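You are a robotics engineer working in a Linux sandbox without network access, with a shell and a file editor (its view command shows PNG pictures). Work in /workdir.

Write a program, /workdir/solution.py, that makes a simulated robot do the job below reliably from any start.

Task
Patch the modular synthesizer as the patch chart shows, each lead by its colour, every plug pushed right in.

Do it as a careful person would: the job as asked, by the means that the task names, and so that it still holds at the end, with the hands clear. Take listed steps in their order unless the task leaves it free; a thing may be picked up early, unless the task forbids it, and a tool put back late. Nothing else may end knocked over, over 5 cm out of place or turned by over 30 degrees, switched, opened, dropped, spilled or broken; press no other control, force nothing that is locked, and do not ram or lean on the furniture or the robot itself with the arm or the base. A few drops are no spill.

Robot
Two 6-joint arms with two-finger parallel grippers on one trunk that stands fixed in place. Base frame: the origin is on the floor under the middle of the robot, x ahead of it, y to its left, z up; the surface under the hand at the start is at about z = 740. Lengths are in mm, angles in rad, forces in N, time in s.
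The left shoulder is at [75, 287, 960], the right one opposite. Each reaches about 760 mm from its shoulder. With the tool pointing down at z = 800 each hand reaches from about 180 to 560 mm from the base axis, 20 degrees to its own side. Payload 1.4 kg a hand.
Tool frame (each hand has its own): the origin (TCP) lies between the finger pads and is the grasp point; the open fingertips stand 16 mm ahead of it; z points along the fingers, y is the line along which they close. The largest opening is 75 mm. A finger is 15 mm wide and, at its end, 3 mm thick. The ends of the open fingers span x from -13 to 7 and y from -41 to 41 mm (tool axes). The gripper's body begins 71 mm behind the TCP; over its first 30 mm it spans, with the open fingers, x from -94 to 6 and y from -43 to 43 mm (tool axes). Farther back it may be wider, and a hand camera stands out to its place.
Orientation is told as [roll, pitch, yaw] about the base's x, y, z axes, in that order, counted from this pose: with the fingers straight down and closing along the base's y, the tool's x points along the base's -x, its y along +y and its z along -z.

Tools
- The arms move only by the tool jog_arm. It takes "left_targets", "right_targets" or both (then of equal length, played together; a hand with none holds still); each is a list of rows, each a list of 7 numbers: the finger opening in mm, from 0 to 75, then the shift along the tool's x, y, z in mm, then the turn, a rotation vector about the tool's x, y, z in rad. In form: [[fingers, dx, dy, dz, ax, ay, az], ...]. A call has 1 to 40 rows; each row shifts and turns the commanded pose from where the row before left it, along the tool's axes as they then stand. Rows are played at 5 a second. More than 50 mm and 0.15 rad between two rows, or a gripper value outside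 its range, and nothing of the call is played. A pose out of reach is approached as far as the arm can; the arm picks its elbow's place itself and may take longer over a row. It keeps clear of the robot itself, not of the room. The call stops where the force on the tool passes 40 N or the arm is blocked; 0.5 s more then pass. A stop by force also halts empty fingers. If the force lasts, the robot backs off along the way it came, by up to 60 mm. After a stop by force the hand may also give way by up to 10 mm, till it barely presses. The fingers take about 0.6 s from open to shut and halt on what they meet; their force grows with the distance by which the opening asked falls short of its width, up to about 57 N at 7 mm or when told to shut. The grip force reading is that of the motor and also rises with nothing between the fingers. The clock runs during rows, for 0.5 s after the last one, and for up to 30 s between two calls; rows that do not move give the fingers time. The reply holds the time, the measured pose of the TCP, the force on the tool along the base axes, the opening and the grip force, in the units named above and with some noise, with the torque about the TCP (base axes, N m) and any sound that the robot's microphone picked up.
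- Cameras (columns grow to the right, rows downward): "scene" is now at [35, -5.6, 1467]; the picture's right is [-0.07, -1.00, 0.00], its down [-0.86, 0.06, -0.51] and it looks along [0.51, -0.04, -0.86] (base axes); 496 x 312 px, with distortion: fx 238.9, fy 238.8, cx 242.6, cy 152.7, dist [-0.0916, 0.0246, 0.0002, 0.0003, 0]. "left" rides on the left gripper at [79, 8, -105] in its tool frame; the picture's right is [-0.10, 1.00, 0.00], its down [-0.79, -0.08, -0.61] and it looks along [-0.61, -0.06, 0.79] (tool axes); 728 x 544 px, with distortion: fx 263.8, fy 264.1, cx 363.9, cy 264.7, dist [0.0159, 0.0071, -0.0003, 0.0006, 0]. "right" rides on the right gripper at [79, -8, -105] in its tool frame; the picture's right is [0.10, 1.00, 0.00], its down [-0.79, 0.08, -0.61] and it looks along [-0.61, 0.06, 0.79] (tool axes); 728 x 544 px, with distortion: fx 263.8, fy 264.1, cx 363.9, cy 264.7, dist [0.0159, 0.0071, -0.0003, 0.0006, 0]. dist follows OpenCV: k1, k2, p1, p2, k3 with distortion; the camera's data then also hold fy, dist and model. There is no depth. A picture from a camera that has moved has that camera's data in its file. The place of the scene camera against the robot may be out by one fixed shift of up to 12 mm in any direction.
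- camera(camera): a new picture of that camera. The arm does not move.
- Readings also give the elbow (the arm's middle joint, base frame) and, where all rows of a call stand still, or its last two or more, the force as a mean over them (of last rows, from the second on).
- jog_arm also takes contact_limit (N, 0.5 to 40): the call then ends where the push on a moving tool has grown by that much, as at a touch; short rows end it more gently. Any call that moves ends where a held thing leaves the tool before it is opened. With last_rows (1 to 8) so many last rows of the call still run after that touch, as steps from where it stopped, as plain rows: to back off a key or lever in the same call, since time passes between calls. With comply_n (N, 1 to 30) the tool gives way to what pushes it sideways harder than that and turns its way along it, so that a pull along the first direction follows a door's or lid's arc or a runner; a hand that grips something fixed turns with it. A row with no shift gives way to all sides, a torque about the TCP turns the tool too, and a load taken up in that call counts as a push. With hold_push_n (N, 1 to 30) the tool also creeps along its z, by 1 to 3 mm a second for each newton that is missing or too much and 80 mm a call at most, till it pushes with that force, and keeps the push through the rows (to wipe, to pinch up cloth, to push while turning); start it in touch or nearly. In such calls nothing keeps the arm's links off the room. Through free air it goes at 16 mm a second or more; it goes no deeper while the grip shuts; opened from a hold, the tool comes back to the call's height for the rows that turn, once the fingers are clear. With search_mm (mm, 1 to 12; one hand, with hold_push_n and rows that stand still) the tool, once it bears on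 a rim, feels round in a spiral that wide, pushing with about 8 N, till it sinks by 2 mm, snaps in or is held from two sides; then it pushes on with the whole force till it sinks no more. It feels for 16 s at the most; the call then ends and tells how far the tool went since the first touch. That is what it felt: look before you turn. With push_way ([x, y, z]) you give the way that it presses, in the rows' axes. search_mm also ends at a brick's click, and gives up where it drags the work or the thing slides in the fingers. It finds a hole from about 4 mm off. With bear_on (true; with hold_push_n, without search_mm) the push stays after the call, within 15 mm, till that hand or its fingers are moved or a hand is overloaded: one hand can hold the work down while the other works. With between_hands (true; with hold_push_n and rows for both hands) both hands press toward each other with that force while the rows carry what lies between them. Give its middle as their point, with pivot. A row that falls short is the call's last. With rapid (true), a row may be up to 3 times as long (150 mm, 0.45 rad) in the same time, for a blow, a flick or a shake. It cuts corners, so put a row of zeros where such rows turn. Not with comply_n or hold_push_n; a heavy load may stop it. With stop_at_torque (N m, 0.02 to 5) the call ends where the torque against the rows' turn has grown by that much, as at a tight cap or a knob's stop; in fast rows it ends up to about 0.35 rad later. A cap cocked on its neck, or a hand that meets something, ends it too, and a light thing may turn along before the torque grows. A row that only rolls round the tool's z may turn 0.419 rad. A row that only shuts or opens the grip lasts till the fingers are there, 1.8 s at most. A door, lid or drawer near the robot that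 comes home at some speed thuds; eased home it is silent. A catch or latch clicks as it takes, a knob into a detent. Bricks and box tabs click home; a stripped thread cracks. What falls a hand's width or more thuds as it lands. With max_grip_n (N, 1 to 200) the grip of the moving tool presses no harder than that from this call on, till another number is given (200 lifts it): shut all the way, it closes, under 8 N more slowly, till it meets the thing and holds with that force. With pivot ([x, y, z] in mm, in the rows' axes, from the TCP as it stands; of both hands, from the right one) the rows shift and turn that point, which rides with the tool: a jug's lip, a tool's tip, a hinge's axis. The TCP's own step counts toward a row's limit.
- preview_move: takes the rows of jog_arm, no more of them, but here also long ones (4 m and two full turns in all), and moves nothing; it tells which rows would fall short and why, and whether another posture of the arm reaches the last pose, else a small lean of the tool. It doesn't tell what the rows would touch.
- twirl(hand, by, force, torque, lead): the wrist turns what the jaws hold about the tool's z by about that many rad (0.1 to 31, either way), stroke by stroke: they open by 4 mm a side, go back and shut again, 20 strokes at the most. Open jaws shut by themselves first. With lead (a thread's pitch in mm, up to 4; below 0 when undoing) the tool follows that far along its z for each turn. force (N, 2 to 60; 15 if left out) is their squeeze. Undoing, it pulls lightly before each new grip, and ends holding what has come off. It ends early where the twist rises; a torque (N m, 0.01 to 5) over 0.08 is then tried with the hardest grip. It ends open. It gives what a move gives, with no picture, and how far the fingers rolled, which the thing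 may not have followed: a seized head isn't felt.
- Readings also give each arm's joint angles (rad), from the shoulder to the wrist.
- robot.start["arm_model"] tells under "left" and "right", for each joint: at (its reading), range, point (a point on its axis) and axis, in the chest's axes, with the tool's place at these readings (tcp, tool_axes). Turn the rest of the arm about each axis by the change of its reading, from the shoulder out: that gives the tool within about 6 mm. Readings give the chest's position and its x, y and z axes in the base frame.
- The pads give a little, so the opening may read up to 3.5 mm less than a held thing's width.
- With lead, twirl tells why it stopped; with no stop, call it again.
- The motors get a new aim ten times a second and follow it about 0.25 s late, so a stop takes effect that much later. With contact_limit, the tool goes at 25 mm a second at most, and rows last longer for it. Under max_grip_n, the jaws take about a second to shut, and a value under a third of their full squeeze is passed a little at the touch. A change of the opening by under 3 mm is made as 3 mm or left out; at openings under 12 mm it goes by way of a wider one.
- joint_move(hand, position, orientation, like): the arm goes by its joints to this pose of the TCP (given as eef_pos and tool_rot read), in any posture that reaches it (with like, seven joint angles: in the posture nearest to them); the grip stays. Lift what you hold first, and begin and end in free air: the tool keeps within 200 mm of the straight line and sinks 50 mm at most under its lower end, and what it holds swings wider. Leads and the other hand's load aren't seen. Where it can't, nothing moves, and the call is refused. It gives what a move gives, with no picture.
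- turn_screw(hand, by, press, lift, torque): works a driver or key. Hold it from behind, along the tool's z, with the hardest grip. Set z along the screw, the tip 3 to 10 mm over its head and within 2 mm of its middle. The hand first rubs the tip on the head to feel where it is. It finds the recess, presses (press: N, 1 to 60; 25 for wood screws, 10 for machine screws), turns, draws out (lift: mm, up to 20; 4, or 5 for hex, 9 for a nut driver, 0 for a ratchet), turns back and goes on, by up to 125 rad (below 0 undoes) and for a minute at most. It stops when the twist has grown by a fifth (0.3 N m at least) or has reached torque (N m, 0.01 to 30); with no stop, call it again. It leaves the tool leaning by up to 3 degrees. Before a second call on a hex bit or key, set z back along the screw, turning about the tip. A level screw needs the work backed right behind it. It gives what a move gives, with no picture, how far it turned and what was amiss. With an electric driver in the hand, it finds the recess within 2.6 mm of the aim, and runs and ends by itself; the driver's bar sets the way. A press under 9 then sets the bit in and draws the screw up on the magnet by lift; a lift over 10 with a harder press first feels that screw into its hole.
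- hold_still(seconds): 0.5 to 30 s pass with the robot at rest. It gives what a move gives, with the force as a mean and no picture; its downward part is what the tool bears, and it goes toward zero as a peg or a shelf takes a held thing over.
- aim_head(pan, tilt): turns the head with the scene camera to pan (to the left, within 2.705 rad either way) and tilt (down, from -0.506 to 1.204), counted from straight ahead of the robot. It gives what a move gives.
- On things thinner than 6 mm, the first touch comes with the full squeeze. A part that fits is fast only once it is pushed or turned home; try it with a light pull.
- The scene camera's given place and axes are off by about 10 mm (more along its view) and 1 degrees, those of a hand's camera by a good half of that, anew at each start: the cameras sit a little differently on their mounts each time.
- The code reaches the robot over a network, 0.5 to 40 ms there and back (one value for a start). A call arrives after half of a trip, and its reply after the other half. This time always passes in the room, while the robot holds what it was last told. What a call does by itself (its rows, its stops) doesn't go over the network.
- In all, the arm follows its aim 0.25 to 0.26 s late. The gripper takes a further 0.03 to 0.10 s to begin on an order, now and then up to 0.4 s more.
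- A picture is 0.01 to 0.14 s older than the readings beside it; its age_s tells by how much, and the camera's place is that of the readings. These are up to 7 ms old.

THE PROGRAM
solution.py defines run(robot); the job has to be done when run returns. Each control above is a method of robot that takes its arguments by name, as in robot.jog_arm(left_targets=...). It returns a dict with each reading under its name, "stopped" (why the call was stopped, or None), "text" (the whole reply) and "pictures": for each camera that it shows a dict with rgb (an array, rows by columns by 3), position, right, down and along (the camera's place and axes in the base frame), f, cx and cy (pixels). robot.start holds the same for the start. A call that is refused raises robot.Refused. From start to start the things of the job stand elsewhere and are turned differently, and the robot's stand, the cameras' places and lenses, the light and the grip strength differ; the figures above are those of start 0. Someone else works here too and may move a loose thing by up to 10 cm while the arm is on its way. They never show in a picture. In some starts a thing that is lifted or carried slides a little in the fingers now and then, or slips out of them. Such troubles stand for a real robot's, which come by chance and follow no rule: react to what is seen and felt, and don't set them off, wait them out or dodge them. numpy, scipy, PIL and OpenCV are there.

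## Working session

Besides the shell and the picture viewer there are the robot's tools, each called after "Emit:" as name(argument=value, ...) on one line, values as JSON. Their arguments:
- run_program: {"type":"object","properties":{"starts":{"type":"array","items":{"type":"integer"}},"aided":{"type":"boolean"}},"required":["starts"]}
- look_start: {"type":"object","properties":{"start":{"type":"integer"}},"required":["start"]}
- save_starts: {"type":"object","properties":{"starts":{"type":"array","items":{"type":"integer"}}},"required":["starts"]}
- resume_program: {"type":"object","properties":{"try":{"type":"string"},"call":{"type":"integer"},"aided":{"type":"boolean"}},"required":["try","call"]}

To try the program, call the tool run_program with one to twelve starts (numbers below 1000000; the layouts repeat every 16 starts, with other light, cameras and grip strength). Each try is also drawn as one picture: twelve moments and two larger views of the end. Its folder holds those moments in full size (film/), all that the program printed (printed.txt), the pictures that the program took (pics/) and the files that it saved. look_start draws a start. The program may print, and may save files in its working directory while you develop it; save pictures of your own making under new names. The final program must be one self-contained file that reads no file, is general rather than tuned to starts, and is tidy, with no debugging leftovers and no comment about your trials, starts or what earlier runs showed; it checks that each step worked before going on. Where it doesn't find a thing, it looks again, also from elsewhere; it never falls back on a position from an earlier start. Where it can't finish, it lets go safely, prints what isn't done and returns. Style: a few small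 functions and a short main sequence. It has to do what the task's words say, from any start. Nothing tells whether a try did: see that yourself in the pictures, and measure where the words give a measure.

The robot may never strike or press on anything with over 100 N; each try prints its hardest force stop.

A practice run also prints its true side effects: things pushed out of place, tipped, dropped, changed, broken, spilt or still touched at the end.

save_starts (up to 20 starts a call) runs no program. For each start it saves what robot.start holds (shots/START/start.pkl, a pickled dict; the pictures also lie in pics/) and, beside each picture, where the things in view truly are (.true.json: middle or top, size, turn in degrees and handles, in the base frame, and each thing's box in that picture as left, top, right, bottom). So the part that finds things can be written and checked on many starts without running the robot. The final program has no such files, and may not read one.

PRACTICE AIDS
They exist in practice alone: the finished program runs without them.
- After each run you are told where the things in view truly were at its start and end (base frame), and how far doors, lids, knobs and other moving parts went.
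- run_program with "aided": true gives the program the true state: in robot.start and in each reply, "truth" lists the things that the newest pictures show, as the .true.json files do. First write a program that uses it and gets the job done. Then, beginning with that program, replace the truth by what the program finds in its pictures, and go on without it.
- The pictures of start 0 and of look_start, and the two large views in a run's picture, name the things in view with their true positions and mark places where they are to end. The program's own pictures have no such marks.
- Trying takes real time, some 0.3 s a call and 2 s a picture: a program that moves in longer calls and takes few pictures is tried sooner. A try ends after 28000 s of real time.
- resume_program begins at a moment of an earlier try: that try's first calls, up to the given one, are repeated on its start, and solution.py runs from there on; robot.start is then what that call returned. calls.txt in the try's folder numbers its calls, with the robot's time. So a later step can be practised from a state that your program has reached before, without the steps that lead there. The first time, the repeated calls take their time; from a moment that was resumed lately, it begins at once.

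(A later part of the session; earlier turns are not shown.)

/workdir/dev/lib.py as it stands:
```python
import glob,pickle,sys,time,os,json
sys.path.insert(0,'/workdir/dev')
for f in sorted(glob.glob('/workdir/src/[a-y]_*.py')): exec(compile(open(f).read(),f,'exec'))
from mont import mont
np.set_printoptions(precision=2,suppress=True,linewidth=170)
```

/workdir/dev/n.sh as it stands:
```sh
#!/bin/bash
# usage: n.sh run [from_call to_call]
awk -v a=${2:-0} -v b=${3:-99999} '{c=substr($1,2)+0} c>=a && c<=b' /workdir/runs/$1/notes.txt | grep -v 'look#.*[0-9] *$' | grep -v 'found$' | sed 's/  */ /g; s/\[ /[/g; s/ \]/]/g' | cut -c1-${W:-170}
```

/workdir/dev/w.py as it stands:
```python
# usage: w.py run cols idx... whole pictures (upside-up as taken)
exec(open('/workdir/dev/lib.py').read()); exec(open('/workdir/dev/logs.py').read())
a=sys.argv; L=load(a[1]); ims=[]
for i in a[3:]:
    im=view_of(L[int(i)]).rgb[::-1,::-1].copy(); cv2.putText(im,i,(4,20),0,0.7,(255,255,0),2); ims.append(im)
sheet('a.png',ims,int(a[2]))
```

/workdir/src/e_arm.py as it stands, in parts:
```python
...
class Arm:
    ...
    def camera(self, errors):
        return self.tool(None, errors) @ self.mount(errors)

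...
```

```bash
cd /workdir && grep -n "def measure_both" -A 26 src/g_moves.py; ls runs/033_start4; cat runs/033_start4/printed.txt; grep -n "force" runs/033_start4/calls.txt | head; W=190 dev/n.sh 033_start4 78 180
```

```text
299:def measure_both(bench, colour):
300-    """Correct the held plugs' places in the fingers, as far as each camera sees the one in the other hand.
301-    True if both grips will do for plugging in."""
302-    if spread(bench, 280) and spread(bench, 140):
303-        sights = sights_of([arm.look() for arm in bench.arms], colour)
304-        for arm, both in zip(bench.arms, (sights[::-1], sights)):
305-            tool = both[-1][0].T @ inv(arm.mount())
306-            seen = arm.held.moved(tool).refit(both, (2, 1, 4, 0.08, 0.04), 0)
307-            note('stereo', arm.held, seen.moved(inv(tool)), misfit(seen.moved(inv(tool))))
308-            dev_plug(arm, seen, colour)
309-            if seen.scores.min() > 0.35:
310-                arm.held = seen.moved(inv(tool))
311-    return all(arm.holds() and misfit(arm.held) < 1 for arm in bench.arms)
312-
313-
314-def measure_held(arm, colour):
315-    """The held plug in the tool's frame, by how the hand's camera sees it against the panel."""
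316-    view = arm.look()
317-    expected = arm.held.moved(view.T @ inv(arm.mount()))
318-    seen = expected.refit(sights_of([view], colour), (0.05, 1.5, 4, 0.002, 0.06), 0)
319-    dev_plug(arm, seen, colour)
320-    return seen.moved(inv(arm.tool()))
321-
322-
323-def find_hole(arm, goal, tip, start, end):
324-    """Set the pin down at `start` from the goal and draw it lightly to `end`. True if the hole has caught it."""
325-    arm.settle(shifted(goal, start + 6 * UP), tip, (1, 1, 3))
calls.txt
film
film.png
log.pkl
notes.txt
pics
printed.txt
solution.py
states.pkl
real s 1169 cpu 73
[78 238s] down P([3.6 -0.1 7.9] [87 0 50] [17 18 13 88]) gap 9.6
[78 238s] ===== plug_in blue
[82 247s] stereo P([3.6 -0. 8.3] [87 0 50] []) P([2.2 -0.3 5.8] [93 0 36] [47 63]) 1.0
[82 247s] true [-0.9 1. -0.] tilt 19 est 23
[82 247s] stereo P([3.6 -0. 7.9] [87 0 50] []) P([4.7 1.1 7.5] [92 1 40] [51 85]) 0.8
[82 247s] true [-0.5 -1. -0.1] tilt 17 est 21
[84 256s] release 1.0
[93 291s] look#26 l (21, 44, 0) UNPLACED
[93 291s] hanging P([-137.5 49.1 162.7] [11 37 -92] [87 86])
[93 291s] offers [5.9 11.1 13.2 9. 15.2 7.4 5430.4 4809.6]
[93 291s] grasp left P([-137.5 49.1 162.7] [11 37 -92] [87 86]) [60. -84. 0.]
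[95 295s] close P([-137.3 49.2 163.2] [10 38 -92] [25 26 87])
[95 295s] true [-1.9 -0.1 0.1] tilt 24 est 23
[100 307s] down P([3.1 -1.6 7.8] [87 0 50] [25 26 87]) gap 21.6
[107 335s] hanging P([-137.2 52.2 159.5] [3 40 -91] [87 76])
[107 335s] offers [8.2 13.4 15.7 11.1 17.9 9.1 5472.3 4827.]
[107 335s] grasp left P([-137.2 52.2 159.5] [3 40 -91] [87 76]) [60. -84. 0.]
[109 338s] close P([-137.4 51.5 160.6] [2 42 -91] [25 18 78])
[109 338s] true [-0.6 -0.6 -0.3] tilt 25 est 25
[113 348s] down P([5.1 -1.4 8.3] [87 0 50] [25 18 78]) gap 0.0
[120 377s] hanging P([-136. 51. 156.] [1 40 -92] [81 77])
[120 377s] offers [8.1 13.3 15.7 11.1 17.5 9. 5455.3 4880.3]
[120 377s] grasp left P([-136. 51. 156.] [1 40 -92] [81 77]) [60. -78. 0.]
[122 380s] close P([-136.4 49.7 157.5] [1 43 -90] [24 15 82])
[122 380s] true [-1.7 -0.8 -0.3] tilt 25 est 25
[126 389s] STOP ['l'] ['stopped in row 4 (left hand): the force on the tool passed its limit at 216 N (the readings are from after the stop); the commande'] [-91 18 200 21 81 -11]
[126 389s] down P([2.3 -0.1 8.1] [87 0 50] [24 15 82]) gap 23.3
[133 417s] hanging P([-136.5 51.5 155.4] [3 36 -93] [88 59])
[136 427s] hanging P([-137.1 51.1 155.] [4 36 -93] [81 59 63])
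[136 427s] offers [9.4 14.6 16.5 12.7 18.2 11. 5425.7 4843.2]
[136 427s] grasp left P([-137.1 51.1 155.] [4 36 -93] [81 59 63]) [60. -78. 0.]
[138 433s] close P([-137.1 50. 155.3] [3 37 -93] [23 12 23 85])
[138 433s] true [-1. -0.9 0.] tilt 22 est 22
[142 444s] down P([2.4 -0.1 7.8] [86 0 50] [23 12 23 85]) gap 6.1
[149 472s] hanging P([-140.6 47.6 157.4] [-19 35 -92] [84 80])
[149 472s] offers [12.8 17.6 16.3 22.4 14.5 41.3 5198.8 4815.7]
[149 472s] grasp left P([-140.6 47.6 157.4] [-19 35 -92] [84 80]) [60. 0. 0.]
[151 478s] close P([-141.4 47. 159.1] [-23 35 -91] [22 17 80])
[151 478s] true [-0. -2.8 -0.9] tilt 26 est 25
[156 489s] down P([3.9 -1. 6.9] [87 0 50] [22 17 80]) gap 0.0
[163 514s] hanging
[166 524s] hanging P([-140.9 47.3 159.3] [-22 34 -91] [25 73 81])
[166 524s] offers [14.6 19.4 17.5 23.4 15.7 50.3 5216. 4861.1]
[166 524s] grasp left P([-140.9 47.3 159.3] [-22 34 -91] [25 73 81]) [60. 36. 0.]
[168 530s] close P([-139.7 46.3 159.7] [-22 30 -93] [8 16 23 88])
[168 530s] true [0.2 -1. -0.4] tilt 25 est 22
[176 546s] down P([4.1 -0.4 9.] [87 0 50] [8 16 23 88]) gap 9.2
[176 546s] ===== plug_in blue
[180 555s] stereo P([4.1 -0. 9.] [87 0 50] []) P([-5.2 0.1 12.5] [85 -7 53] [25 46]) 1.1
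[180 555s] true [1.5 -3. 0.1] tilt 17 est 13
[180 555s] stereo P([4.7 1.1 7.5] [92 1 40] [51 85]) P([4.8 1.1 7.8] [91 1 41] [50 85]) 0.7
[180 555s] true [0.1 -1.3 1.1] tilt 18 est 20
[180 555s] plan 0.0 [('left', 4), ('right', 11)]
```

```bash
cd /workdir && sed -n 92,145p runs/033_start4/calls.txt | cut -c1-200; grep -n "look#" runs/033_start4/notes.txt | sed -n 24,42p; cat dev/logs.py
```

```text
92 291.2 s jog_arm
93 291.2 s camera
94 294.8 s jog_arm
95 294.8 s camera
96 297.8 s jog_arm
97 299.5 s jog_arm
98 300.9 s jog_arm
99 304.8 s jog_arm
100 306.8 s jog_arm
101 308.5 s jog_arm
102 313.1 s jog_arm
103 321.6 s hold_still
104 327.4 s jog_arm
105 327.5 s camera
106 334.8 s jog_arm
107 334.9 s camera
108 337.6 s jog_arm
109 337.6 s camera
110 340.3 s jog_arm
111 342.0 s jog_arm
112 345.8 s jog_arm
113 347.9 s jog_arm
114 349.9 s jog_arm
115 354.4 s jog_arm
116 363.0 s hold_still
117 369.4 s jog_arm
118 369.4 s camera
119 376.8 s jog_arm
120 376.9 s camera
121 379.5 s jog_arm
122 379.5 s camera
123 382.3 s jog_arm
124 383.8 s jog_arm
125 387.4 s jog_arm
126 388.9 s jog_arm
127 390.7 s jog_arm
128 395.1 s jog_arm
129 403.6 s hold_still
130 409.7 s jog_arm
131 409.7 s camera
132 417.1 s jog_arm
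133 417.1 s camera
134 422.5 s jog_arm
135 427.2 s jog_arm
136 427.3 s camera
137 433.2 s jog_arm
138 433.2 s camera
139 436.0 s jog_arm
140 437.8 s jog_arm
141 441.5 s jog_arm
142 443.7 s jog_arm
143 445.6 s jog_arm
144 450.0 s jog_arm
145 458.6 s hold_still
50:[81 247s]   look#23 l (166, 171, 6) [ 0.2 -0.1 -0.3  0.6 -0.8  0.3] 3 
51:[82 247s]   look#24 r (163, 168, 6) [-0.  -0.2  0.1  1.   0.3  1.4] 3 
57:[91 284s]   look#25 l (127, 135, 3) [-0.2  0.   0.2 -0.8  1.5  0.5] 2 
58:[93 291s]   look#26 l (21, 44, 0) UNPLACED
62:[95 295s]   look#27 l (152, 153, 5) [ 0.3 -0.1 -0.6  1.2  0.9 -0.2] 5 
66:[105 327s]   look#28 l (129, 135, 3) [-0.1 -0.  -0.  -1.  -0.4  0.6] 1 
67:[107 335s]   look#29 l (79, 136, 2) [-0.8  0.3  0.2 -2.  -0.1 -0.4] 10 
71:[109 338s]   look#30 l (170, 172, 8) [ 0.3 -0.2 -0.4  0.8  1.1 -1. ] 5 
75:[118 369s]   look#31 l (129, 135, 2) [-0.1  0.1  0.  -0.7 -0.4  0.6] 1 
76:[120 377s]   look#32 l (86, 142, 2) [-0.7  0.3  0.2 -1.4  0.4 -0.4] 9 
80:[122 380s]   look#33 l (175, 175, 8) [ 0.3 -0.2 -0.2  1.5  0.9 -0.3] 3 
85:[131 410s]   look#34 l (128, 135, 3) [-0.1  0.1  0.1 -1.1 -0.4  0.6] 1 
86:[133 417s]   look#35 l (73, 144, 3) [-0.6  0.2  0.1  0.2  1.8 -0.9] 6 
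88:[136 427s]   look#36 l (97, 102, 3) [ 0.3 -0.1  0.1 -0.5  0.3  0.2] 1 
92:[138 433s]   look#37 l (170, 170, 7) [ 0.5 -0.1 -0.2  2.2  1.3 -0. ] 7 
96:[147 464s]   look#38 l (134, 135, 3) [-0.1  0.1  0.  -1.5 -1.1  0.4] 2 
97:[149 472s]   look#39 l (70, 142, 2) [-0.6  0.1  0.1 -0.   0.3 -0.6] 6 
101:[151 478s]   look#40 l (154, 156, 6) [ 0.2 -0.1  0.2  0.1  0.7 -0. ] 2 
105:[161 506s]   look#41 l (135, 135, 3) [-0.1  0.1 -0.1 -0.6 -1.1  0.3] 2 
def load(run):
    L=pickle.load(open(f'/workdir/runs/{run}/log.pkl','rb'))
    return L
def view_of(e):
    p=dict(e['pic']); p['rgb']=cv2.imdecode(e['jpg'],-1)
    v=View(p,e['T']); b=e['blocks']; v.free*=cv2.erode(v.cover(b[:10]),None); v.rgb=v.image.clip(0,255).astype(np.uint8); return v
def save(name,rgb): cv2.imwrite('/workdir/v/'+name,np.ascontiguousarray(rgb[...,::-1]))
def closeup(e,centre,plugs=(),size=120,k=4,gain=1.3):
    v=view_of(e); c=v.project(np.array(centre,float)); x0,y0=(c-size/2).round().astype(int)
    pad=cv2.copyMakeBorder(v.rgb,300,300,300,300,0); x0,y0=np.clip([x0,y0],-300,[728+300-size,544+300-size])
    im=cv2.resize(cv2.convertScaleAbs(pad[y0+300:y0+300+size,x0+300:x0+300+size],alpha=gain),None,fx=k,fy=k,interpolation=cv2.INTER_CUBIC)
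    px=lambda p:((v.project(p)-[x0,y0]+0.5)*k).astype(np.int32)
    for p,col in zip(plugs,[(0,255,0),(0,255,255),(255,255,255)]*3):
        F=plug_frame(p.axis); a=np.linspace(0,6.28,20); ring=np.c_[np.cos(a),np.sin(a),0*a]@F.T
        for r,s0,s1 in((5.5,-13,13),(1.75,13,27)):
            cv2.polylines(im,[cv2.convexHull(px(np.vstack([p.along(s0)+r*ring,p.along(s1)+r*ring])))],True,col,1)
    for j in JACKS: cv2.drawMarker(im,tuple(int(x) for x in px(j)),(255,255,0),0,5)
    return im
def sheet(name,ims,cols):
    ims=list(ims)+[np.zeros_like(ims[0])]*(-len(ims)%cols)
    save(name,np.vstack([np.hstack(ims[i:i+cols]) for i in range(0,len(ims),cols)]))
def mapup(e,centre,colour,size=120,k=4):
    v=view_of(e); c=v.project(np.array(centre,float)); x0,y0=(c-size/2).round().astype(int)
    f=v.free.copy(); v.free[:]=1; m=((colour_map(v,colour)[...,0]+1)*127).astype(np.uint8)
    im=np.dstack([m,m,np.maximum(m,((1-f)*120).astype(np.uint8))]); pad=cv2.copyMakeBorder(im,300,300,300,300,0)
    return cv2.resize(pad[y0+300:y0+300+size,x0+300:x0+300+size],None,fx=k,fy=k,interpolation=cv2.INTER_NEAREST)
```

View /workdir/runs/033_start4/film.png

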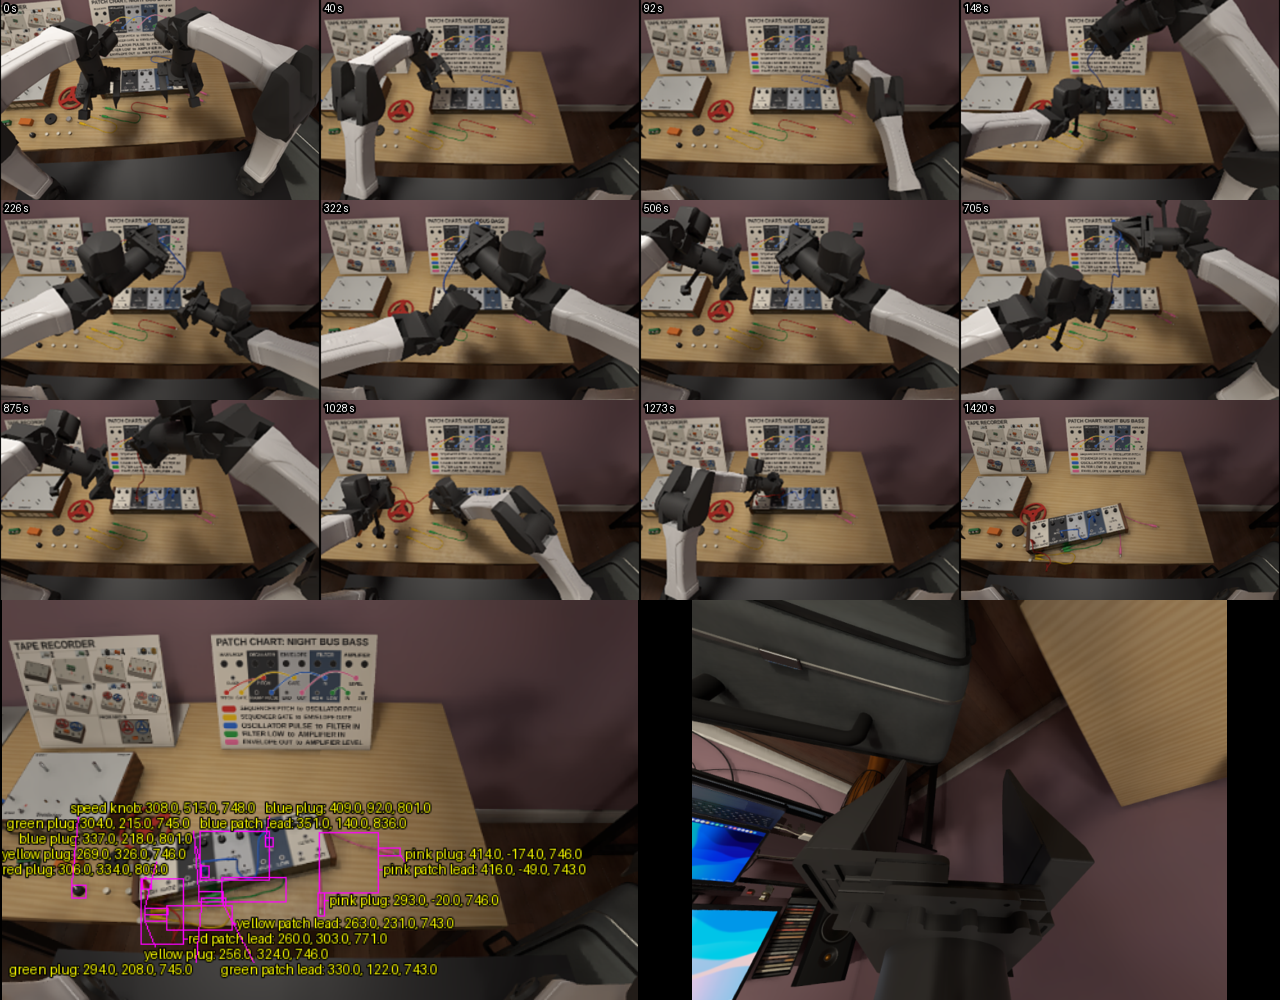

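```bash
cd /workdir && python dev/w.py 033_start4 2 27 31 33 37; W=190 dev/n.sh 033_start4 385 490
```

```text
[388 1145s] down P([3. -0.8 8.2] [86 0 50] [6 23 11 91]) gap 9.6
[388 1145s] ===== plug_in red
[392 1154s] stereo P([4.1 -0. 8.6] [87 0 50] []) P([6.6 -0.6 5.4] [75 2 66] [39 54]) 0.8
[392 1154s] true [-0.3 -1.9 0.4] tilt 17 est 4
[392 1154s] stereo P([3. -0. 8.2] [86 0 50] []) P([1.8 1.4 16.8] [73 0 69] [26 88]) 1.0
[392 1154s] true [-6.1 -9. 3.6] tilt 18 est 2
[392 1154s] plan 3.8 [('right', 0), ('left', 5)]
[395 1164s] look#82 r (38, 55, 4) UNPLACED
[395 1164s] true [-0.8 -5. -3.1] tilt 3 est 1
[395 1164s] held P([5.6 1.1 9.7] [86 0 50] [87]) strain 0.0
[404 1179s] trail [-9.9 1.5 0.4] [-5.8 0.8 0.7] [-2. 1. 0.5] [1.2 0.7 0.9] [3.3 2.7 -2.9]
[405 1186s] ['heard: snap']
[405 1186s] push [3.2 3. -11.8] [-0.2 -0.6 0.1]
[408 1193s] standing? 0 [-0.7 0.6 0.4] [0.8]
[409 1196s] ===== second red
[414 1216s] true [-0.4 -0.5 -1.4] tilt 13 est 1
[414 1216s] held P([6.2 0.9 3.9] [75 2 66] [61]) strain 2.1
[422 1230s] trail [-5.9 -0.2 0.1] [-0.4 -1.8 0.3] [2.3 -0.7 0.5] [6. -3.3 0.3] [6.6 -0.4 -0.]
[424 1233s] true [-1. -0.6 -1.2] tilt 14 est 4
[424 1233s] held P([6.5 -0.9 6.] [76 -3 65] [55]) strain 1.6
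[432 1248s] trail [-10.7 -1.7 -1.6] [-5.6 -3.3 -1.] [0.7 -1.2 -1.2] [7.1 -1. -0.9] [12.5 -0.7 -1.1]
[434 1251s] true [-1.1 -0.7 -0.7] tilt 14 est 0
[434 1251s] held P([6.2 -0.6 5.6] [76 -3 65] [57]) strain 1.5
[440 1262s] trail [-10.7 -3.1 -1.2] [-5.1 -4.7 -0.9] [0.5 -2.9 -0.8] [7.1 -4.3 -2.4]
[441 1268s] push [6. -3.5 -5.6] [-1.2 -1.6 -0.1]
[442 1273s] push [5.9 -3.3 -5.4] [-1.1 -1.8 -0.3]
[444 1276s] true [-0.7 -1.4 -0.9] tilt 12 est 1
[444 1276s] held P([7.7 -0.5 6.6] [76 -1 66] [53]) strain 1.5
[453 1294s] trail [-12. 2.2 -2.5] [-4.5 0.5 -2.3] [-1.4 0.8 -2.1] [5.5 1.6 -2.] [9.1 1.3 -1.9]
[459 1323s] ===== patch red
[463 1339s] look#88 r (16, 81, 1) UNPLACED
[472 1362s] down P([4.1 0. 14.4] [86 0 51] []) gap 0.0
[474 1370s] ===== patch red
[477 1377s] look#89 r (19, 80, 0) UNPLACED
[486 1403s] down P([9. 1.4 13.2] [87 0 49] []) gap 0.0
[488 1411s] ===== end {4: 'blue', 11: 'blue', 0: 'red'}
```

View /workdir/v/a.png

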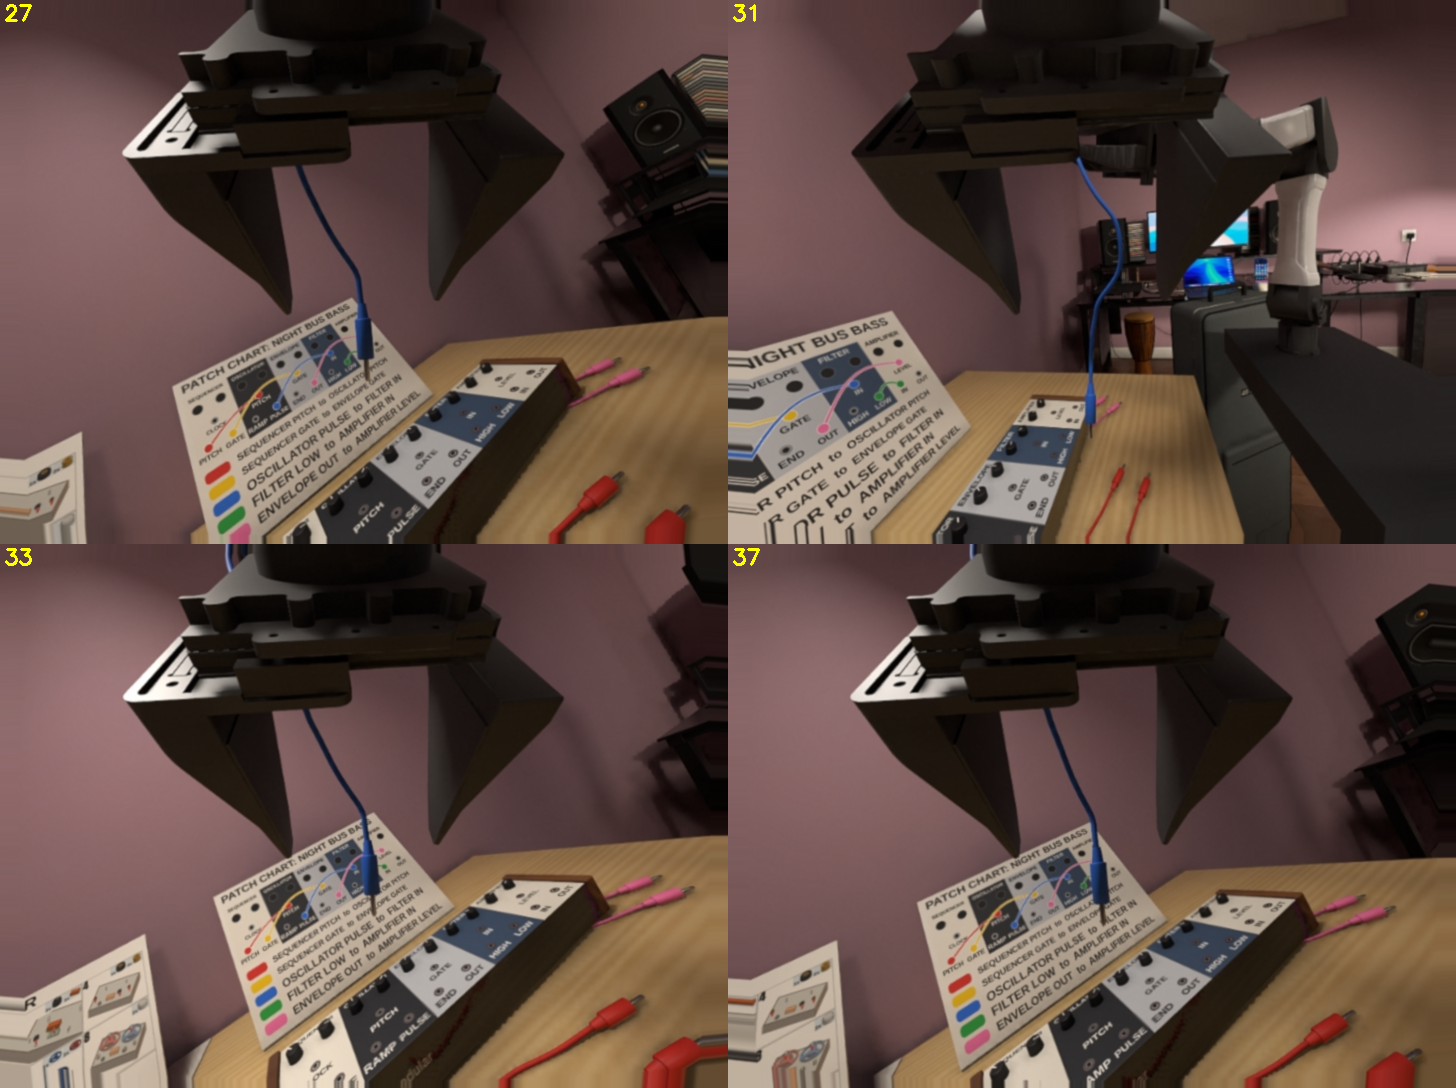

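```bash
cd /workdir && grep -n "look#8[0-9]" runs/033_start4/notes.txt; python dev/w.py 033_start4 2 80 81 84 87; cat dev/build.sh; cat > dev/x4.py <<'E'

def run(robot):
    for gap in (60, 48, 38, 30, 24, 18, 13, 9, 0):
        r = robot.jog_arm(left_targets=[[gap, 0, 0, 0, 0, 0, 0]] * 2)
        p = robot.camera(camera='left')
        print(gap, r['left_finger_gap'], r['stopped'], r['left_wrist_force'], [(t['centre'], t['tilt']) for t in p['truth'] if t['name'] == 'blue plug'])
        cv2.imwrite(f'g{gap}.png', p['pictures']['left']['rgb'][::-1, ::-1, ::-1])
E
dev/build.sh dev/x4.py
```

```text
246:[391 1154s]   look#80 l (157, 169, 5) [ 0.2 -0.1 -0.  -0.3 -0.5  0.5] 1 
247:[392 1154s]   look#81 r (166, 170, 5) [-0.1 -0.   0.   0.   0.9  0.6] 1 
253:[395 1164s]   look#82 r (38, 55, 4) UNPLACED
259:[408 1193s]   look#83 r (72, 89, 0) [-0.5  0.1  0.3  1.1 -1.6 -2.2] 13 
262:[414 1216s]   look#84 l (152, 174, 2) [0.1 0.2 0.4 0.5 2.3 1.5] 8 
266:[424 1233s]   look#85 l (115, 159, 3) [ 0.1  0.4  0.  -0.5 -1.3 -0.1] 5 
270:[434 1251s]   look#86 l (134, 174, 3) [ 0.1  0.3 -0.   0.1 -0.9  0.3] 3 
276:[444 1276s]   look#87 l (98, 166, 3) [ 0.2  0.2 -0.1 -0.  -0.5 -0.9] 3 
281:[463 1339s]   look#88 r (16, 81, 1) UNPLACED
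284:[477 1377s]   look#89 r (19, 80, 0) UNPLACED
#!/bin/bash
cd /workdir; cat src/[a-y]_*.py "$@" > solution.py
```

View /workdir/v/a.png

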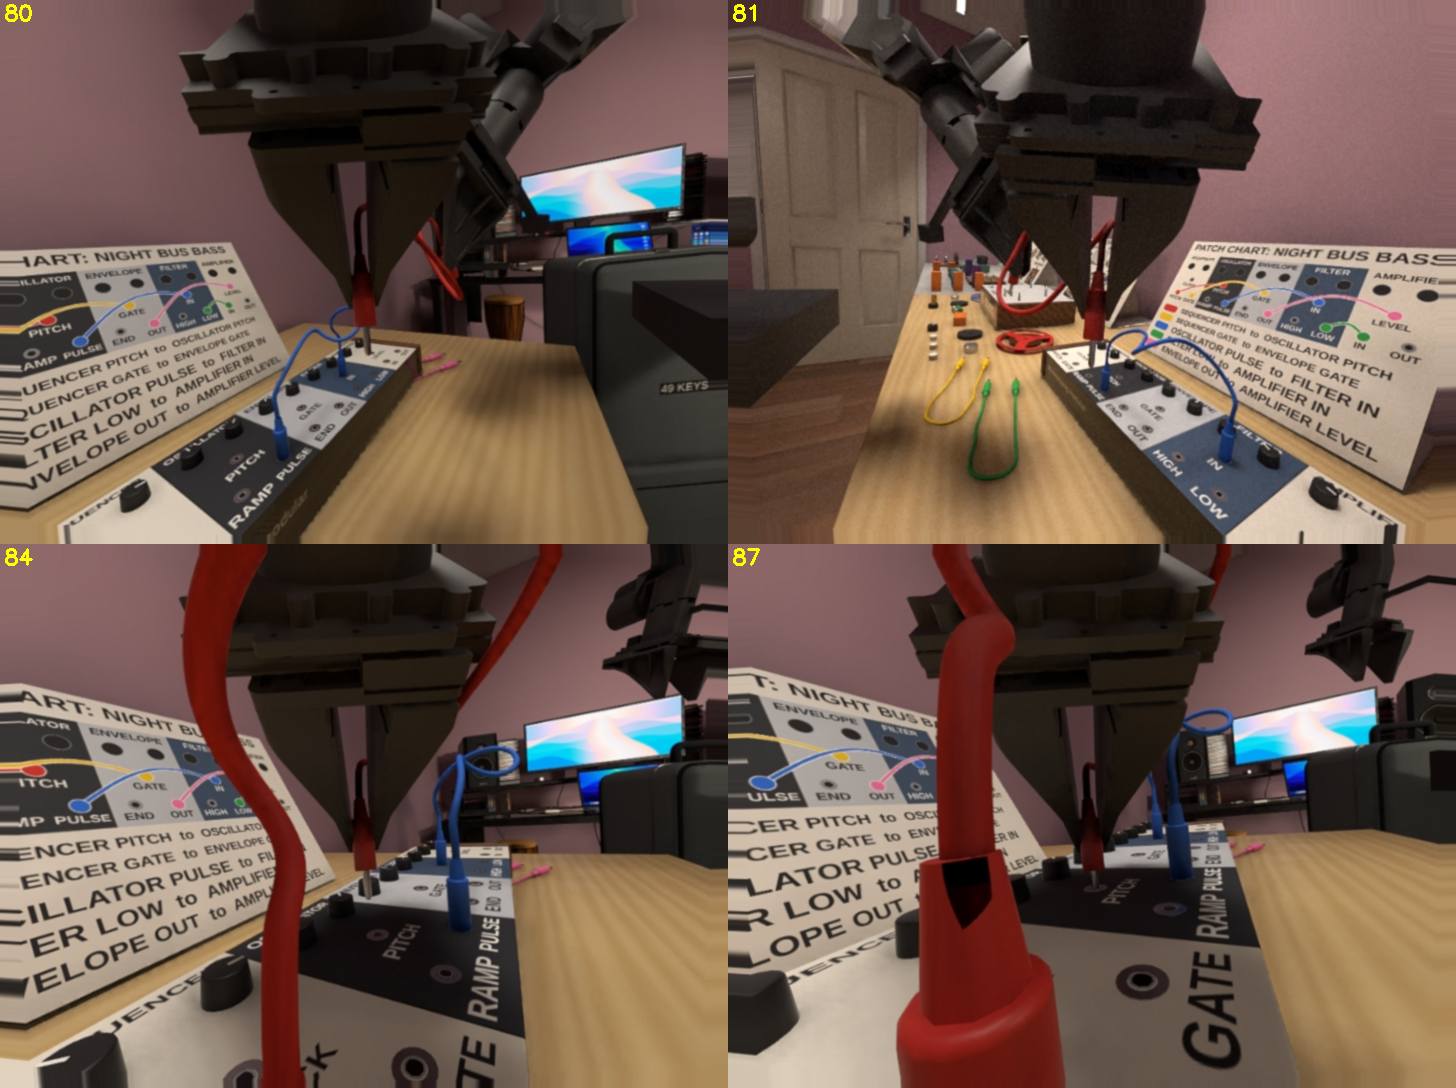

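Emit:
resume_program(try="033_start4", call=125, aided=true)

```text
start 4: the program ran to its end; ended at 397 s after 18 calls; force stops 0; side effects: sy blue lead a is still touched; sy blue lead b is still touched; sy blue lead is still touched; picture: runs/034_start4/film.png
truly, at the start (base frame, mm): red patch lead middle [412.0, 19.0, 743.0]; red plug middle [405.0, -77.0, 745.0], turned 163.0 degrees; red plug middle [365.0, -65.0, 745.0], turned 164.0 degrees; yellow patch lead middle [339.0, 203.0, 743.0]; yellow plug middle [352.0, 299.0, 745.0], turned -20.0 degrees; yellow plug middle [391.0, 284.0, 745.0], turned -20.0 degrees; blue patch lead middle [698.0, -86.0, 743.0]; blue plug middle [683.0, -184.0, 745.0], turned 155.0 degrees; green patch lead middle [376.0, 103.0, 743.0]; green plug middle [381.0, 200.0, 745.0], turned -15.0 degrees; green plug middle [421.0, 189.0, 745.0], turned -15.0 degrees; pink patch lead middle [505.0, -181.0, 743.0]; pink plug middle [469.0, -271.0, 745.0], turned 146.0 degrees; pink plug middle [434.0, -248.0, 745.0], turned 146.0 degrees; roller cap middle [310.0, 346.0, 746.0], turned -90.0 degrees; modular synthesizer middle [539.0, 2.0, 770.0], turned -90.0 degrees
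truly, at the end (base frame, mm): red patch lead middle [412.0, 19.0, 743.0]; red plug middle [405.0, -77.0, 745.0], turned 163.0 degrees; red plug middle [365.0, -65.0, 745.0], turned 164.0 degrees; yellow patch lead middle [339.0, 203.0, 743.0]; blue patch lead middle [391.0, 33.0, 1096.0]; blue plug middle [448.0, -2.0, 1224.0], turned 58.0 degrees; blue plug middle [410.0, 45.0, 947.0], turned 113.0 degrees; green patch lead middle [376.0, 103.0, 743.0]; green plug middle [381.0, 200.0, 745.0], turned -15.0 degrees; green plug middle [421.0, 189.0, 745.0], turned -15.0 degrees; pink patch lead middle [505.0, -181.0, 743.0]; pink plug middle [469.0, -271.0, 745.0], turned 146.0 degrees; pink plug middle [434.0, -248.0, 745.0], turned 146.0 degrees; modular synthesizer middle [539.0, 2.0, 770.0], turned -90.0 degrees; roller cap middle [310.0, 346.0, 746.0], turned -90.0 degrees; reel nut middle [375.0, 360.0, 748.0], turned -90.0 degrees
60 59.5 None [-1.1, 0.8, 0.6] [([448.0, -2.0, 1224.0], 103), ([401.0, 43.0, 943.0], 25)]
48 47.6 None [0.0, 0.5, -0.3] [([448.0, -2.0, 1224.0], 103), ([398.0, 34.0, 941.0], 28)]
38 37.7 None [0.7, 0.5, -0.4] [([448.0, -2.0, 1224.0], 103), ([402.0, 41.0, 942.0], 38)]
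30 32.6 None [-0.7, 0.7, -0.3] [([448.0, -2.0, 1224.0], 103), ([406.0, 46.0, 939.0], 30)]
24 29.2 None [-0.8, 0.4, 0.0] [([448.0, -2.0, 1224.0], 103), ([406.0, 46.0, 940.0], 37)]
18 25.4 None [-1.0, 1.1, -0.5] [([448.0, -2.0, 1224.0], 103), ([410.0, 45.0, 946.0], 45)]
13 25.4 None [-0.6, 1.0, 0.2] [([448.0, -2.0, 1224.0], 103), ([410.0, 45.0, 947.0], 45)]
9 25.4 None [-1.1, 0.7, 1.2] [([448.0, -2.0, 1224.0], 103), ([410.0, 45.0, 947.0], 45)]
0 25.4 None [-0.4, 1.2, -0.6] [([448.0, -2.0, 1224.0], 103), ([410.0, 45.0, 947.0], 45)]
```

```bash
cd /workdir && python -c "
import cv2,numpy as np
ims=[cv2.convertScaleAbs(cv2.imread(f'runs/034_start4/g{g}.png')[0:380,170:570],alpha=1.8) for g in (60,48,38,30,24,0)]
cv2.imwrite('v/a.png',np.vstack([np.hstack(ims[:3]),np.hstack(ims[3:])]))"
```

```text
(no output)
```

View /workdir/v/a.png

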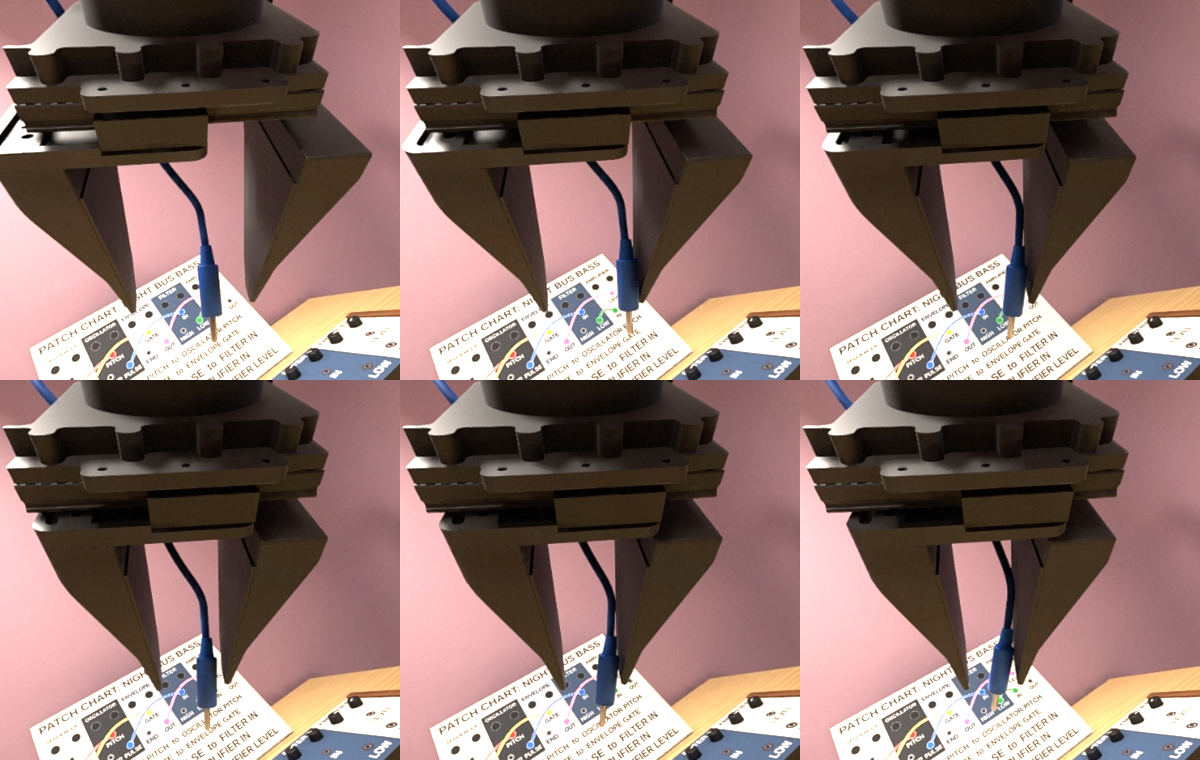

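```bash
cd /workdir && python dev/s.py 033 0 2 5 9 11; for s in 0 2 4 5 9 11; do grep -A1 "stereo" runs/033_start$s/notes.txt | grep -v '^--' | paste - - | sed -E 's/  */ /g; s/\[ /[/g; s/^\[[0-9]+ [0-9]+s\] stereo//; s/\[[0-9]+ [0-9]+s\]//' | cut -c1-150; done; cat dev/layouts.py | head -20
```

```text
033_start0 
 29 blue: s52 SLID slid[-34.6,-18.9,-3.2] R(125,18,-12) c59 g9.3 <62H> h68/69 o4 L c84 g9.6 <75I> swap0.9 h76/78 o3 R c89 g9.3 <95I> m:1.3 m swap1.0 h78/85 o3 L c83 g9.6 <116I> m:1.2 m51/86 t4 !snap p-14.6 st-0.7/.8 <136II> t3 !snap p-14.4 st-0.4/.8 
 153 red: f- R c91 g9.3 <170H> h81/90 o2 L c91 g9.6 <185I> m:1.2 m t3 !snap p-15.7 st0.4/.8 <202II> t4 !snap p-13.8 st0.4/.7 
 220 end 630s 4
033_start2 
 29 blue: R(135,6,0) c47 g9.6 <44H> h- h69/88 o3 L c79 g9.6 <59I> swap1.0 h64/49 h20/80 o7 R c66 g9.8 <81I> m m t4 !snap p-13.9 st0.4/.9 <101II> t4 !snap p-14.5 st0.4/.8 
 119 red: R(100,0,-12) c70 g9.6 <135H> SLID h89/68 o6 L c90 g9.8 <148I> swap0.9 h- h- h46/59 h35/68 h80/47 h43/74 o3 R c83 g0.0 h78/53 h56/81 o2 R c85 g0.0 h73/56 h58/82 o4 R c87 g0.0 h73/62 o5 R c83 g9.8 <236I> m:1.0 m t4 p-10.3 !snap p-14. st0.8/.8 <257II> t5 !snap p-13.9 st0.4/.9 
 274 end 850s 4
033_start5 
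 29 blue: R(125,12,-24) c63 g9.1 <44H> h- h54/84 o7 L c80 g9.6 <59I> swap0.9 h80/85 o1 R c89 g9.9 <79I> m:1.0 m t2 !snap p-14. st-0.5/.8 <97II> t3 !snap p-12.5 st-0.2/.9 
 114 red: R(105,0,-12) c68 g9.6 <131H> h83/87 o4 L c90 g9.6 <143I> swap0.9 SLID h83/90 o2 R c91 g9.6 <163I> m m t4 !snap p-14.9 st0.4/.8 <183II> t4 !snap p-14.1 st0.4/.6 
 200 end 583s 4
033_start9 
 29 blue: s80 slid[,0.,0.,-0.] SLID R(140,12,0) c52 g9.8 <64H> h60/76 h74/61 o5 L c85 g9.8 <81I> swap0.9 h- h71/72 o5 R c82 g9.5 <102I> m:0.9 m t3 !snap p-13.3 st-0.2/.8 <121II> t5 !snap p-14.1 st-0.4/.8 
 138 red: R c89 g9.5 <154H> h87/80 o2 L c89 g9.8 <170I> m:0.9 m:1.1 swap1.0 h78/81 o6 R c86 g9.8 <193I> m:1.2 m:1.2 swap1.0 h50/93 h83/76 o3 R c88 g9.8 <218I> m:1.1 m t3 !snap p-13.1 st0.6/.8 <237II> t5 !snap p-13.9 st0.4/.7 
 256 end 750s 4
033_start11 
 29 blue: R(100,12,-12) c65 g9.3 <44H> h60/64 h56/87 o6 L c74 g9.6 <61I> swap1.0 h82/77 o3 R c76 g9.6 <80I> m:1.2 m:1.0 swap1.0 h85/69 o6 L c87 g9.6 <103I> m:0.9 m t5 !snap p-13.8 st-0.3/.8 <123II> t4 !snap p-14. st-0.8/.8 
 141 red: R(75,0,-12) c77 g9.6 <156H> h87/79 o2 L c88 g9.6 <169I> swap1.0 h51/48 h34/88 o12 R c86 g9.6 <188I> m m t3 !snap p-12.4 st0.4/.8 <205II> t4 p-7.2 !snap p-13.1 st0.4/.8 
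 223 end 683s 4
 P([2.4 -0. 8. ] [87 0 50] []) P([2.5 -2.3 8.1] [95 1 31] [51 71]) 1.3	 true [-1.1 2.1 0.5] tilt 17 est 26
 P([3.5 0. 8.9] [87 0 50] []) P([6.1 0.9 8.2] [91 0 42] [51 86]) 0.7	 true [-0.4 -0.2 1. ] tilt 17 est 20
 P([3. 0. 7.2] [87 0 50] []) P([8. -2.6 9.4] [95 1 32] [34 78]) 1.2	 true [-1.1 0.7 1. ] tilt 16 est 26
 P([6.1 0.9 8.2] [91 0 42] [51 86]) P([6.3 0.9 7.7] [91 0 41] [48 85]) 0.7	 true [-0.1 -0.3 0.4] tilt 17 est 21
 P([3.3 0. 8.5] [87 0 50] []) P([1.2 -2.6 10.2] [95 1 32] [31 81]) 1.2	 true [-1.3 1.1 0.8] tilt 17 est 26
 P([3. 0. 13.4] [87 0 50] []) P([4.4 0.9 15.3] [87 -1 49] [39 76]) 0.7	 true [-0.9 0.5 0.8] tilt 15 est 16
 P([4.2 0. 7.9] [87 0 50] []) P([2.3 1.4 10.2] [92 -1 40] [29 47]) 0.8	 true [-2.4 1.5 -0.3] tilt 17 est 21
 P([4.1 -0. 7.8] [87 0 50] []) P([6.9 1.4 4.5] [92 2 39] [15 76]) 0.8	 true [-0.2 0.5 -0.3] tilt 16 est 22
 P([3. 0. 8.4] [86 0 50] []) P([4.5 1.3 6.8] [94 1 35] [9 63]) 1.0	 true [-0.8 1.7 -0.2] tilt 16 est 23
 P([4.5 0. 7.9] [86 0 50] []) P([5.8 0.8 11.6] [92 2 40] [47 74]) 0.7	 true [-3. -0.4 0.5] tilt 27 est 21
 P([3.6 -0. 8.3] [87 0 50] []) P([2.2 -0.3 5.8] [93 0 36] [47 63]) 1.0	 true [-0.9 1. -0. ] tilt 19 est 23
 P([3.6 -0. 7.9] [87 0 50] []) P([4.7 1.1 7.5] [92 1 40] [51 85]) 0.8	 true [-0.5 -1. -0.1] tilt 17 est 21
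 P([4.1 -0. 9. ] [87 0 50] []) P([-5.2 0.1 12.5] [85 -7 53] [25 46]) 1.1	 true [1.5 -3. 0.1] tilt 17 est 13
 P([4.7 1.1 7.5] [92 1 40] [51 85]) P([4.8 1.1 7.8] [91 1 41] [50 85]) 0.7	 true [0.1 -1.3 1.1] tilt 18 est 20
 P([5.7 -0. 9.1] [87 0 50] []) P([2.2 -0.2 11.5] [93 1 36] [51 56]) 1.0	 true [-0.5 0.1 0.5] tilt 17 est 23
 P([4.8 1.1 7.8] [91 1 41] [50 85]) P([5.1 1.1 7.3] [91 1 41] [45 86]) 0.7	 true [0.1 -0.2 0.3] tilt 18 est 20
 P([4.1 -0. 8.6] [87 0 50] []) P([4.9 -0.5 8.7] [94 1 35] [31 71]) 1.1	 true [-0.4 0.6 0.5] tilt 16 est 24
 P([2.5 0. 9.8] [87 0 50] []) P([2.4 1.1 11.3] [87 1 50] [60 88]) 0.4	 true [-1.5 -2.4 2. ] tilt 15 est 15
 P([4.1 -0. 8.6] [87 0 50] []) P([6.6 -0.6 5.4] [75 2 66] [39 54]) 0.8	 true [-0.3 -1.9 0.4] tilt 17 est 4
 P([3. -0. 8.2] [86 0 50] []) P([1.8 1.4 16.8] [73 0 69] [26 88]) 1.0	 true [-6.1 -9. 3.6] tilt 18 est 2
 P([2.3 -0. 8.3] [86 0 50] []) P([2.2 -0.4 8. ] [93 2 36] [57 66]) 1.0	 true [-0.9 2. 1.2] tilt 17 est 24
 P([3.2 0. 8.5] [87 0 50] []) P([3.9 2. 8.7] [91 1 41] [57 86]) 0.7	 true [-0.5 0.5 1.2] tilt 15 est 21
 P([1.7 0. 7.8] [87 0 50] []) P([4.3 0. 6.6] [86 0 51] [37 80]) 0.3	 true [1. -0.7 0.9] tilt 14 est 13
 P([1.6 -0. 8.7] [86 0 50] []) P([4.6 1.9 7.8] [90 1 43] [23 83]) 0.6	 true [-1.3 -0.1 1.2] tilt 12 est 19
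 P([1.6 -0. 8. ] [86 0 51] []) P([0.4 -1. 7.7] [93 2 38] [34 61]) 0.9	 true [-1.4 2.9 0.5] tilt 16 est 23
 P([2.1 -0. 7.2] [86 0 51] []) P([1.3 -0.2 12.4] [88 1 48] [61 81]) 0.6	 true [-1. 0.5 1.1] tilt 14 est 16
 P([1.4 -0. 8.3] [86 0 51] []) P([5.3 -0.8 7.1] [92 1 38] [17 68]) 0.9	 true [-0.6 1.7 1.5] tilt 16 est 22
 P([1.3 0. 16.7] [86 0 51] []) P([1.4 -0.3 16.3] [87 1 50] [63 81]) 1.1	 true [-1.7 0.5 0.2] tilt 16 est 15
 P([1.4 -0. 8.3] [86 0 51] []) P([4.9 -0.7 7.5] [94 2 33] [17 79]) 1.2	 true [-1.3 1.5 1.2] tilt 15 est 25
 P([2.7 -0. 8. ] [87 0 50] []) P([3.6 -0. 8.2] [95 2 32] [46 74]) 1.2	 true [-1. 0.6 -0.4] tilt 24 est 26
 P([1.4 -0. 8.3] [86 0 51] []) P([5.1 -0.6 7.3] [94 2 33] [24 75]) 1.1	 true [-0.6 0.8 1.2] tilt 15 est 25
 P([2. -0. 9.] [86 0 50] []) P([3.2 0.1 9.8] [90 0 43] [46 76]) 0.6	 true [-1.9 -0.8 1. ] tilt 16 est 19
 P([4.4 0. 8.2] [87 0 50] []) P([3.7 -0.6 9. ] [94 2 33] [49 64]) 1.2	 true [-1.1 -0.2 0.3] tilt 17 est 26
 P([2.1 0. 8.5] [86 0 50] []) P([4.5 0.6 7.1] [93 1 36] [30 83]) 1.0	 true [-0.6 -2. -0.3] tilt 19 est 23
 P([3.7 0. 8.9] [87 0 50] []) P([3.6 -0.8 10.2] [93 1 37] [48 58]) 0.9	 true [-1.7 -0.2 0.2] tilt 16 est 23
 P([2.1 0. 8.5] [86 0 50] []) P([5.9 0.4 5.9] [87 1 50] [24 82]) 0.6	 true [-0.2 -0.5 0.1] tilt 19 est 15
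 P([3.1 0. 9.2] [87 0 50] []) P([4.5 -0.9 7.5] [77 4 63] [39 46]) 0.7	 true [0.2 -1.3 -0. ] tilt 15 est 6
 P([2.3 -0. 7. ] [86 0 50] []) P([2.1 0.5 9.1] [92 0 40] [41 86]) 0.8	 true [-0.7 -2. -0.3] tilt 20 est 21
PANELS=pickle.load(open('/workdir/dev/panels.pkl','rb'))
def true_plugs(s):
    out={}
    st,r,p=pickle.load(open(glob.glob(f'/workdir/runs/01[45]_start{s}/log.pkl')[0],'rb'))
    for t in st['truth']+p['truth']:
        if t['name'].endswith(' plug'):
            h=np.radians(t['yaw']+90); a=np.array([np.cos(h),np.sin(h),0]); c=np.array(t['centre'])+2*a; c[2]=745.5
            L=out.setdefault(t['name'].split()[0],[])
            if all(np.linalg.norm(c-x[0])>5 for x in L): L.append((c,a))
    if s==15: out['blue']=[(np.array([690,-185,745.5]),np.array([0,-1.,0]))]
    for k,L in out.items():
        if len(L)==1: c,a=L[0]; L.append((c+42*np.cross(a,UP),a))
    return out
```

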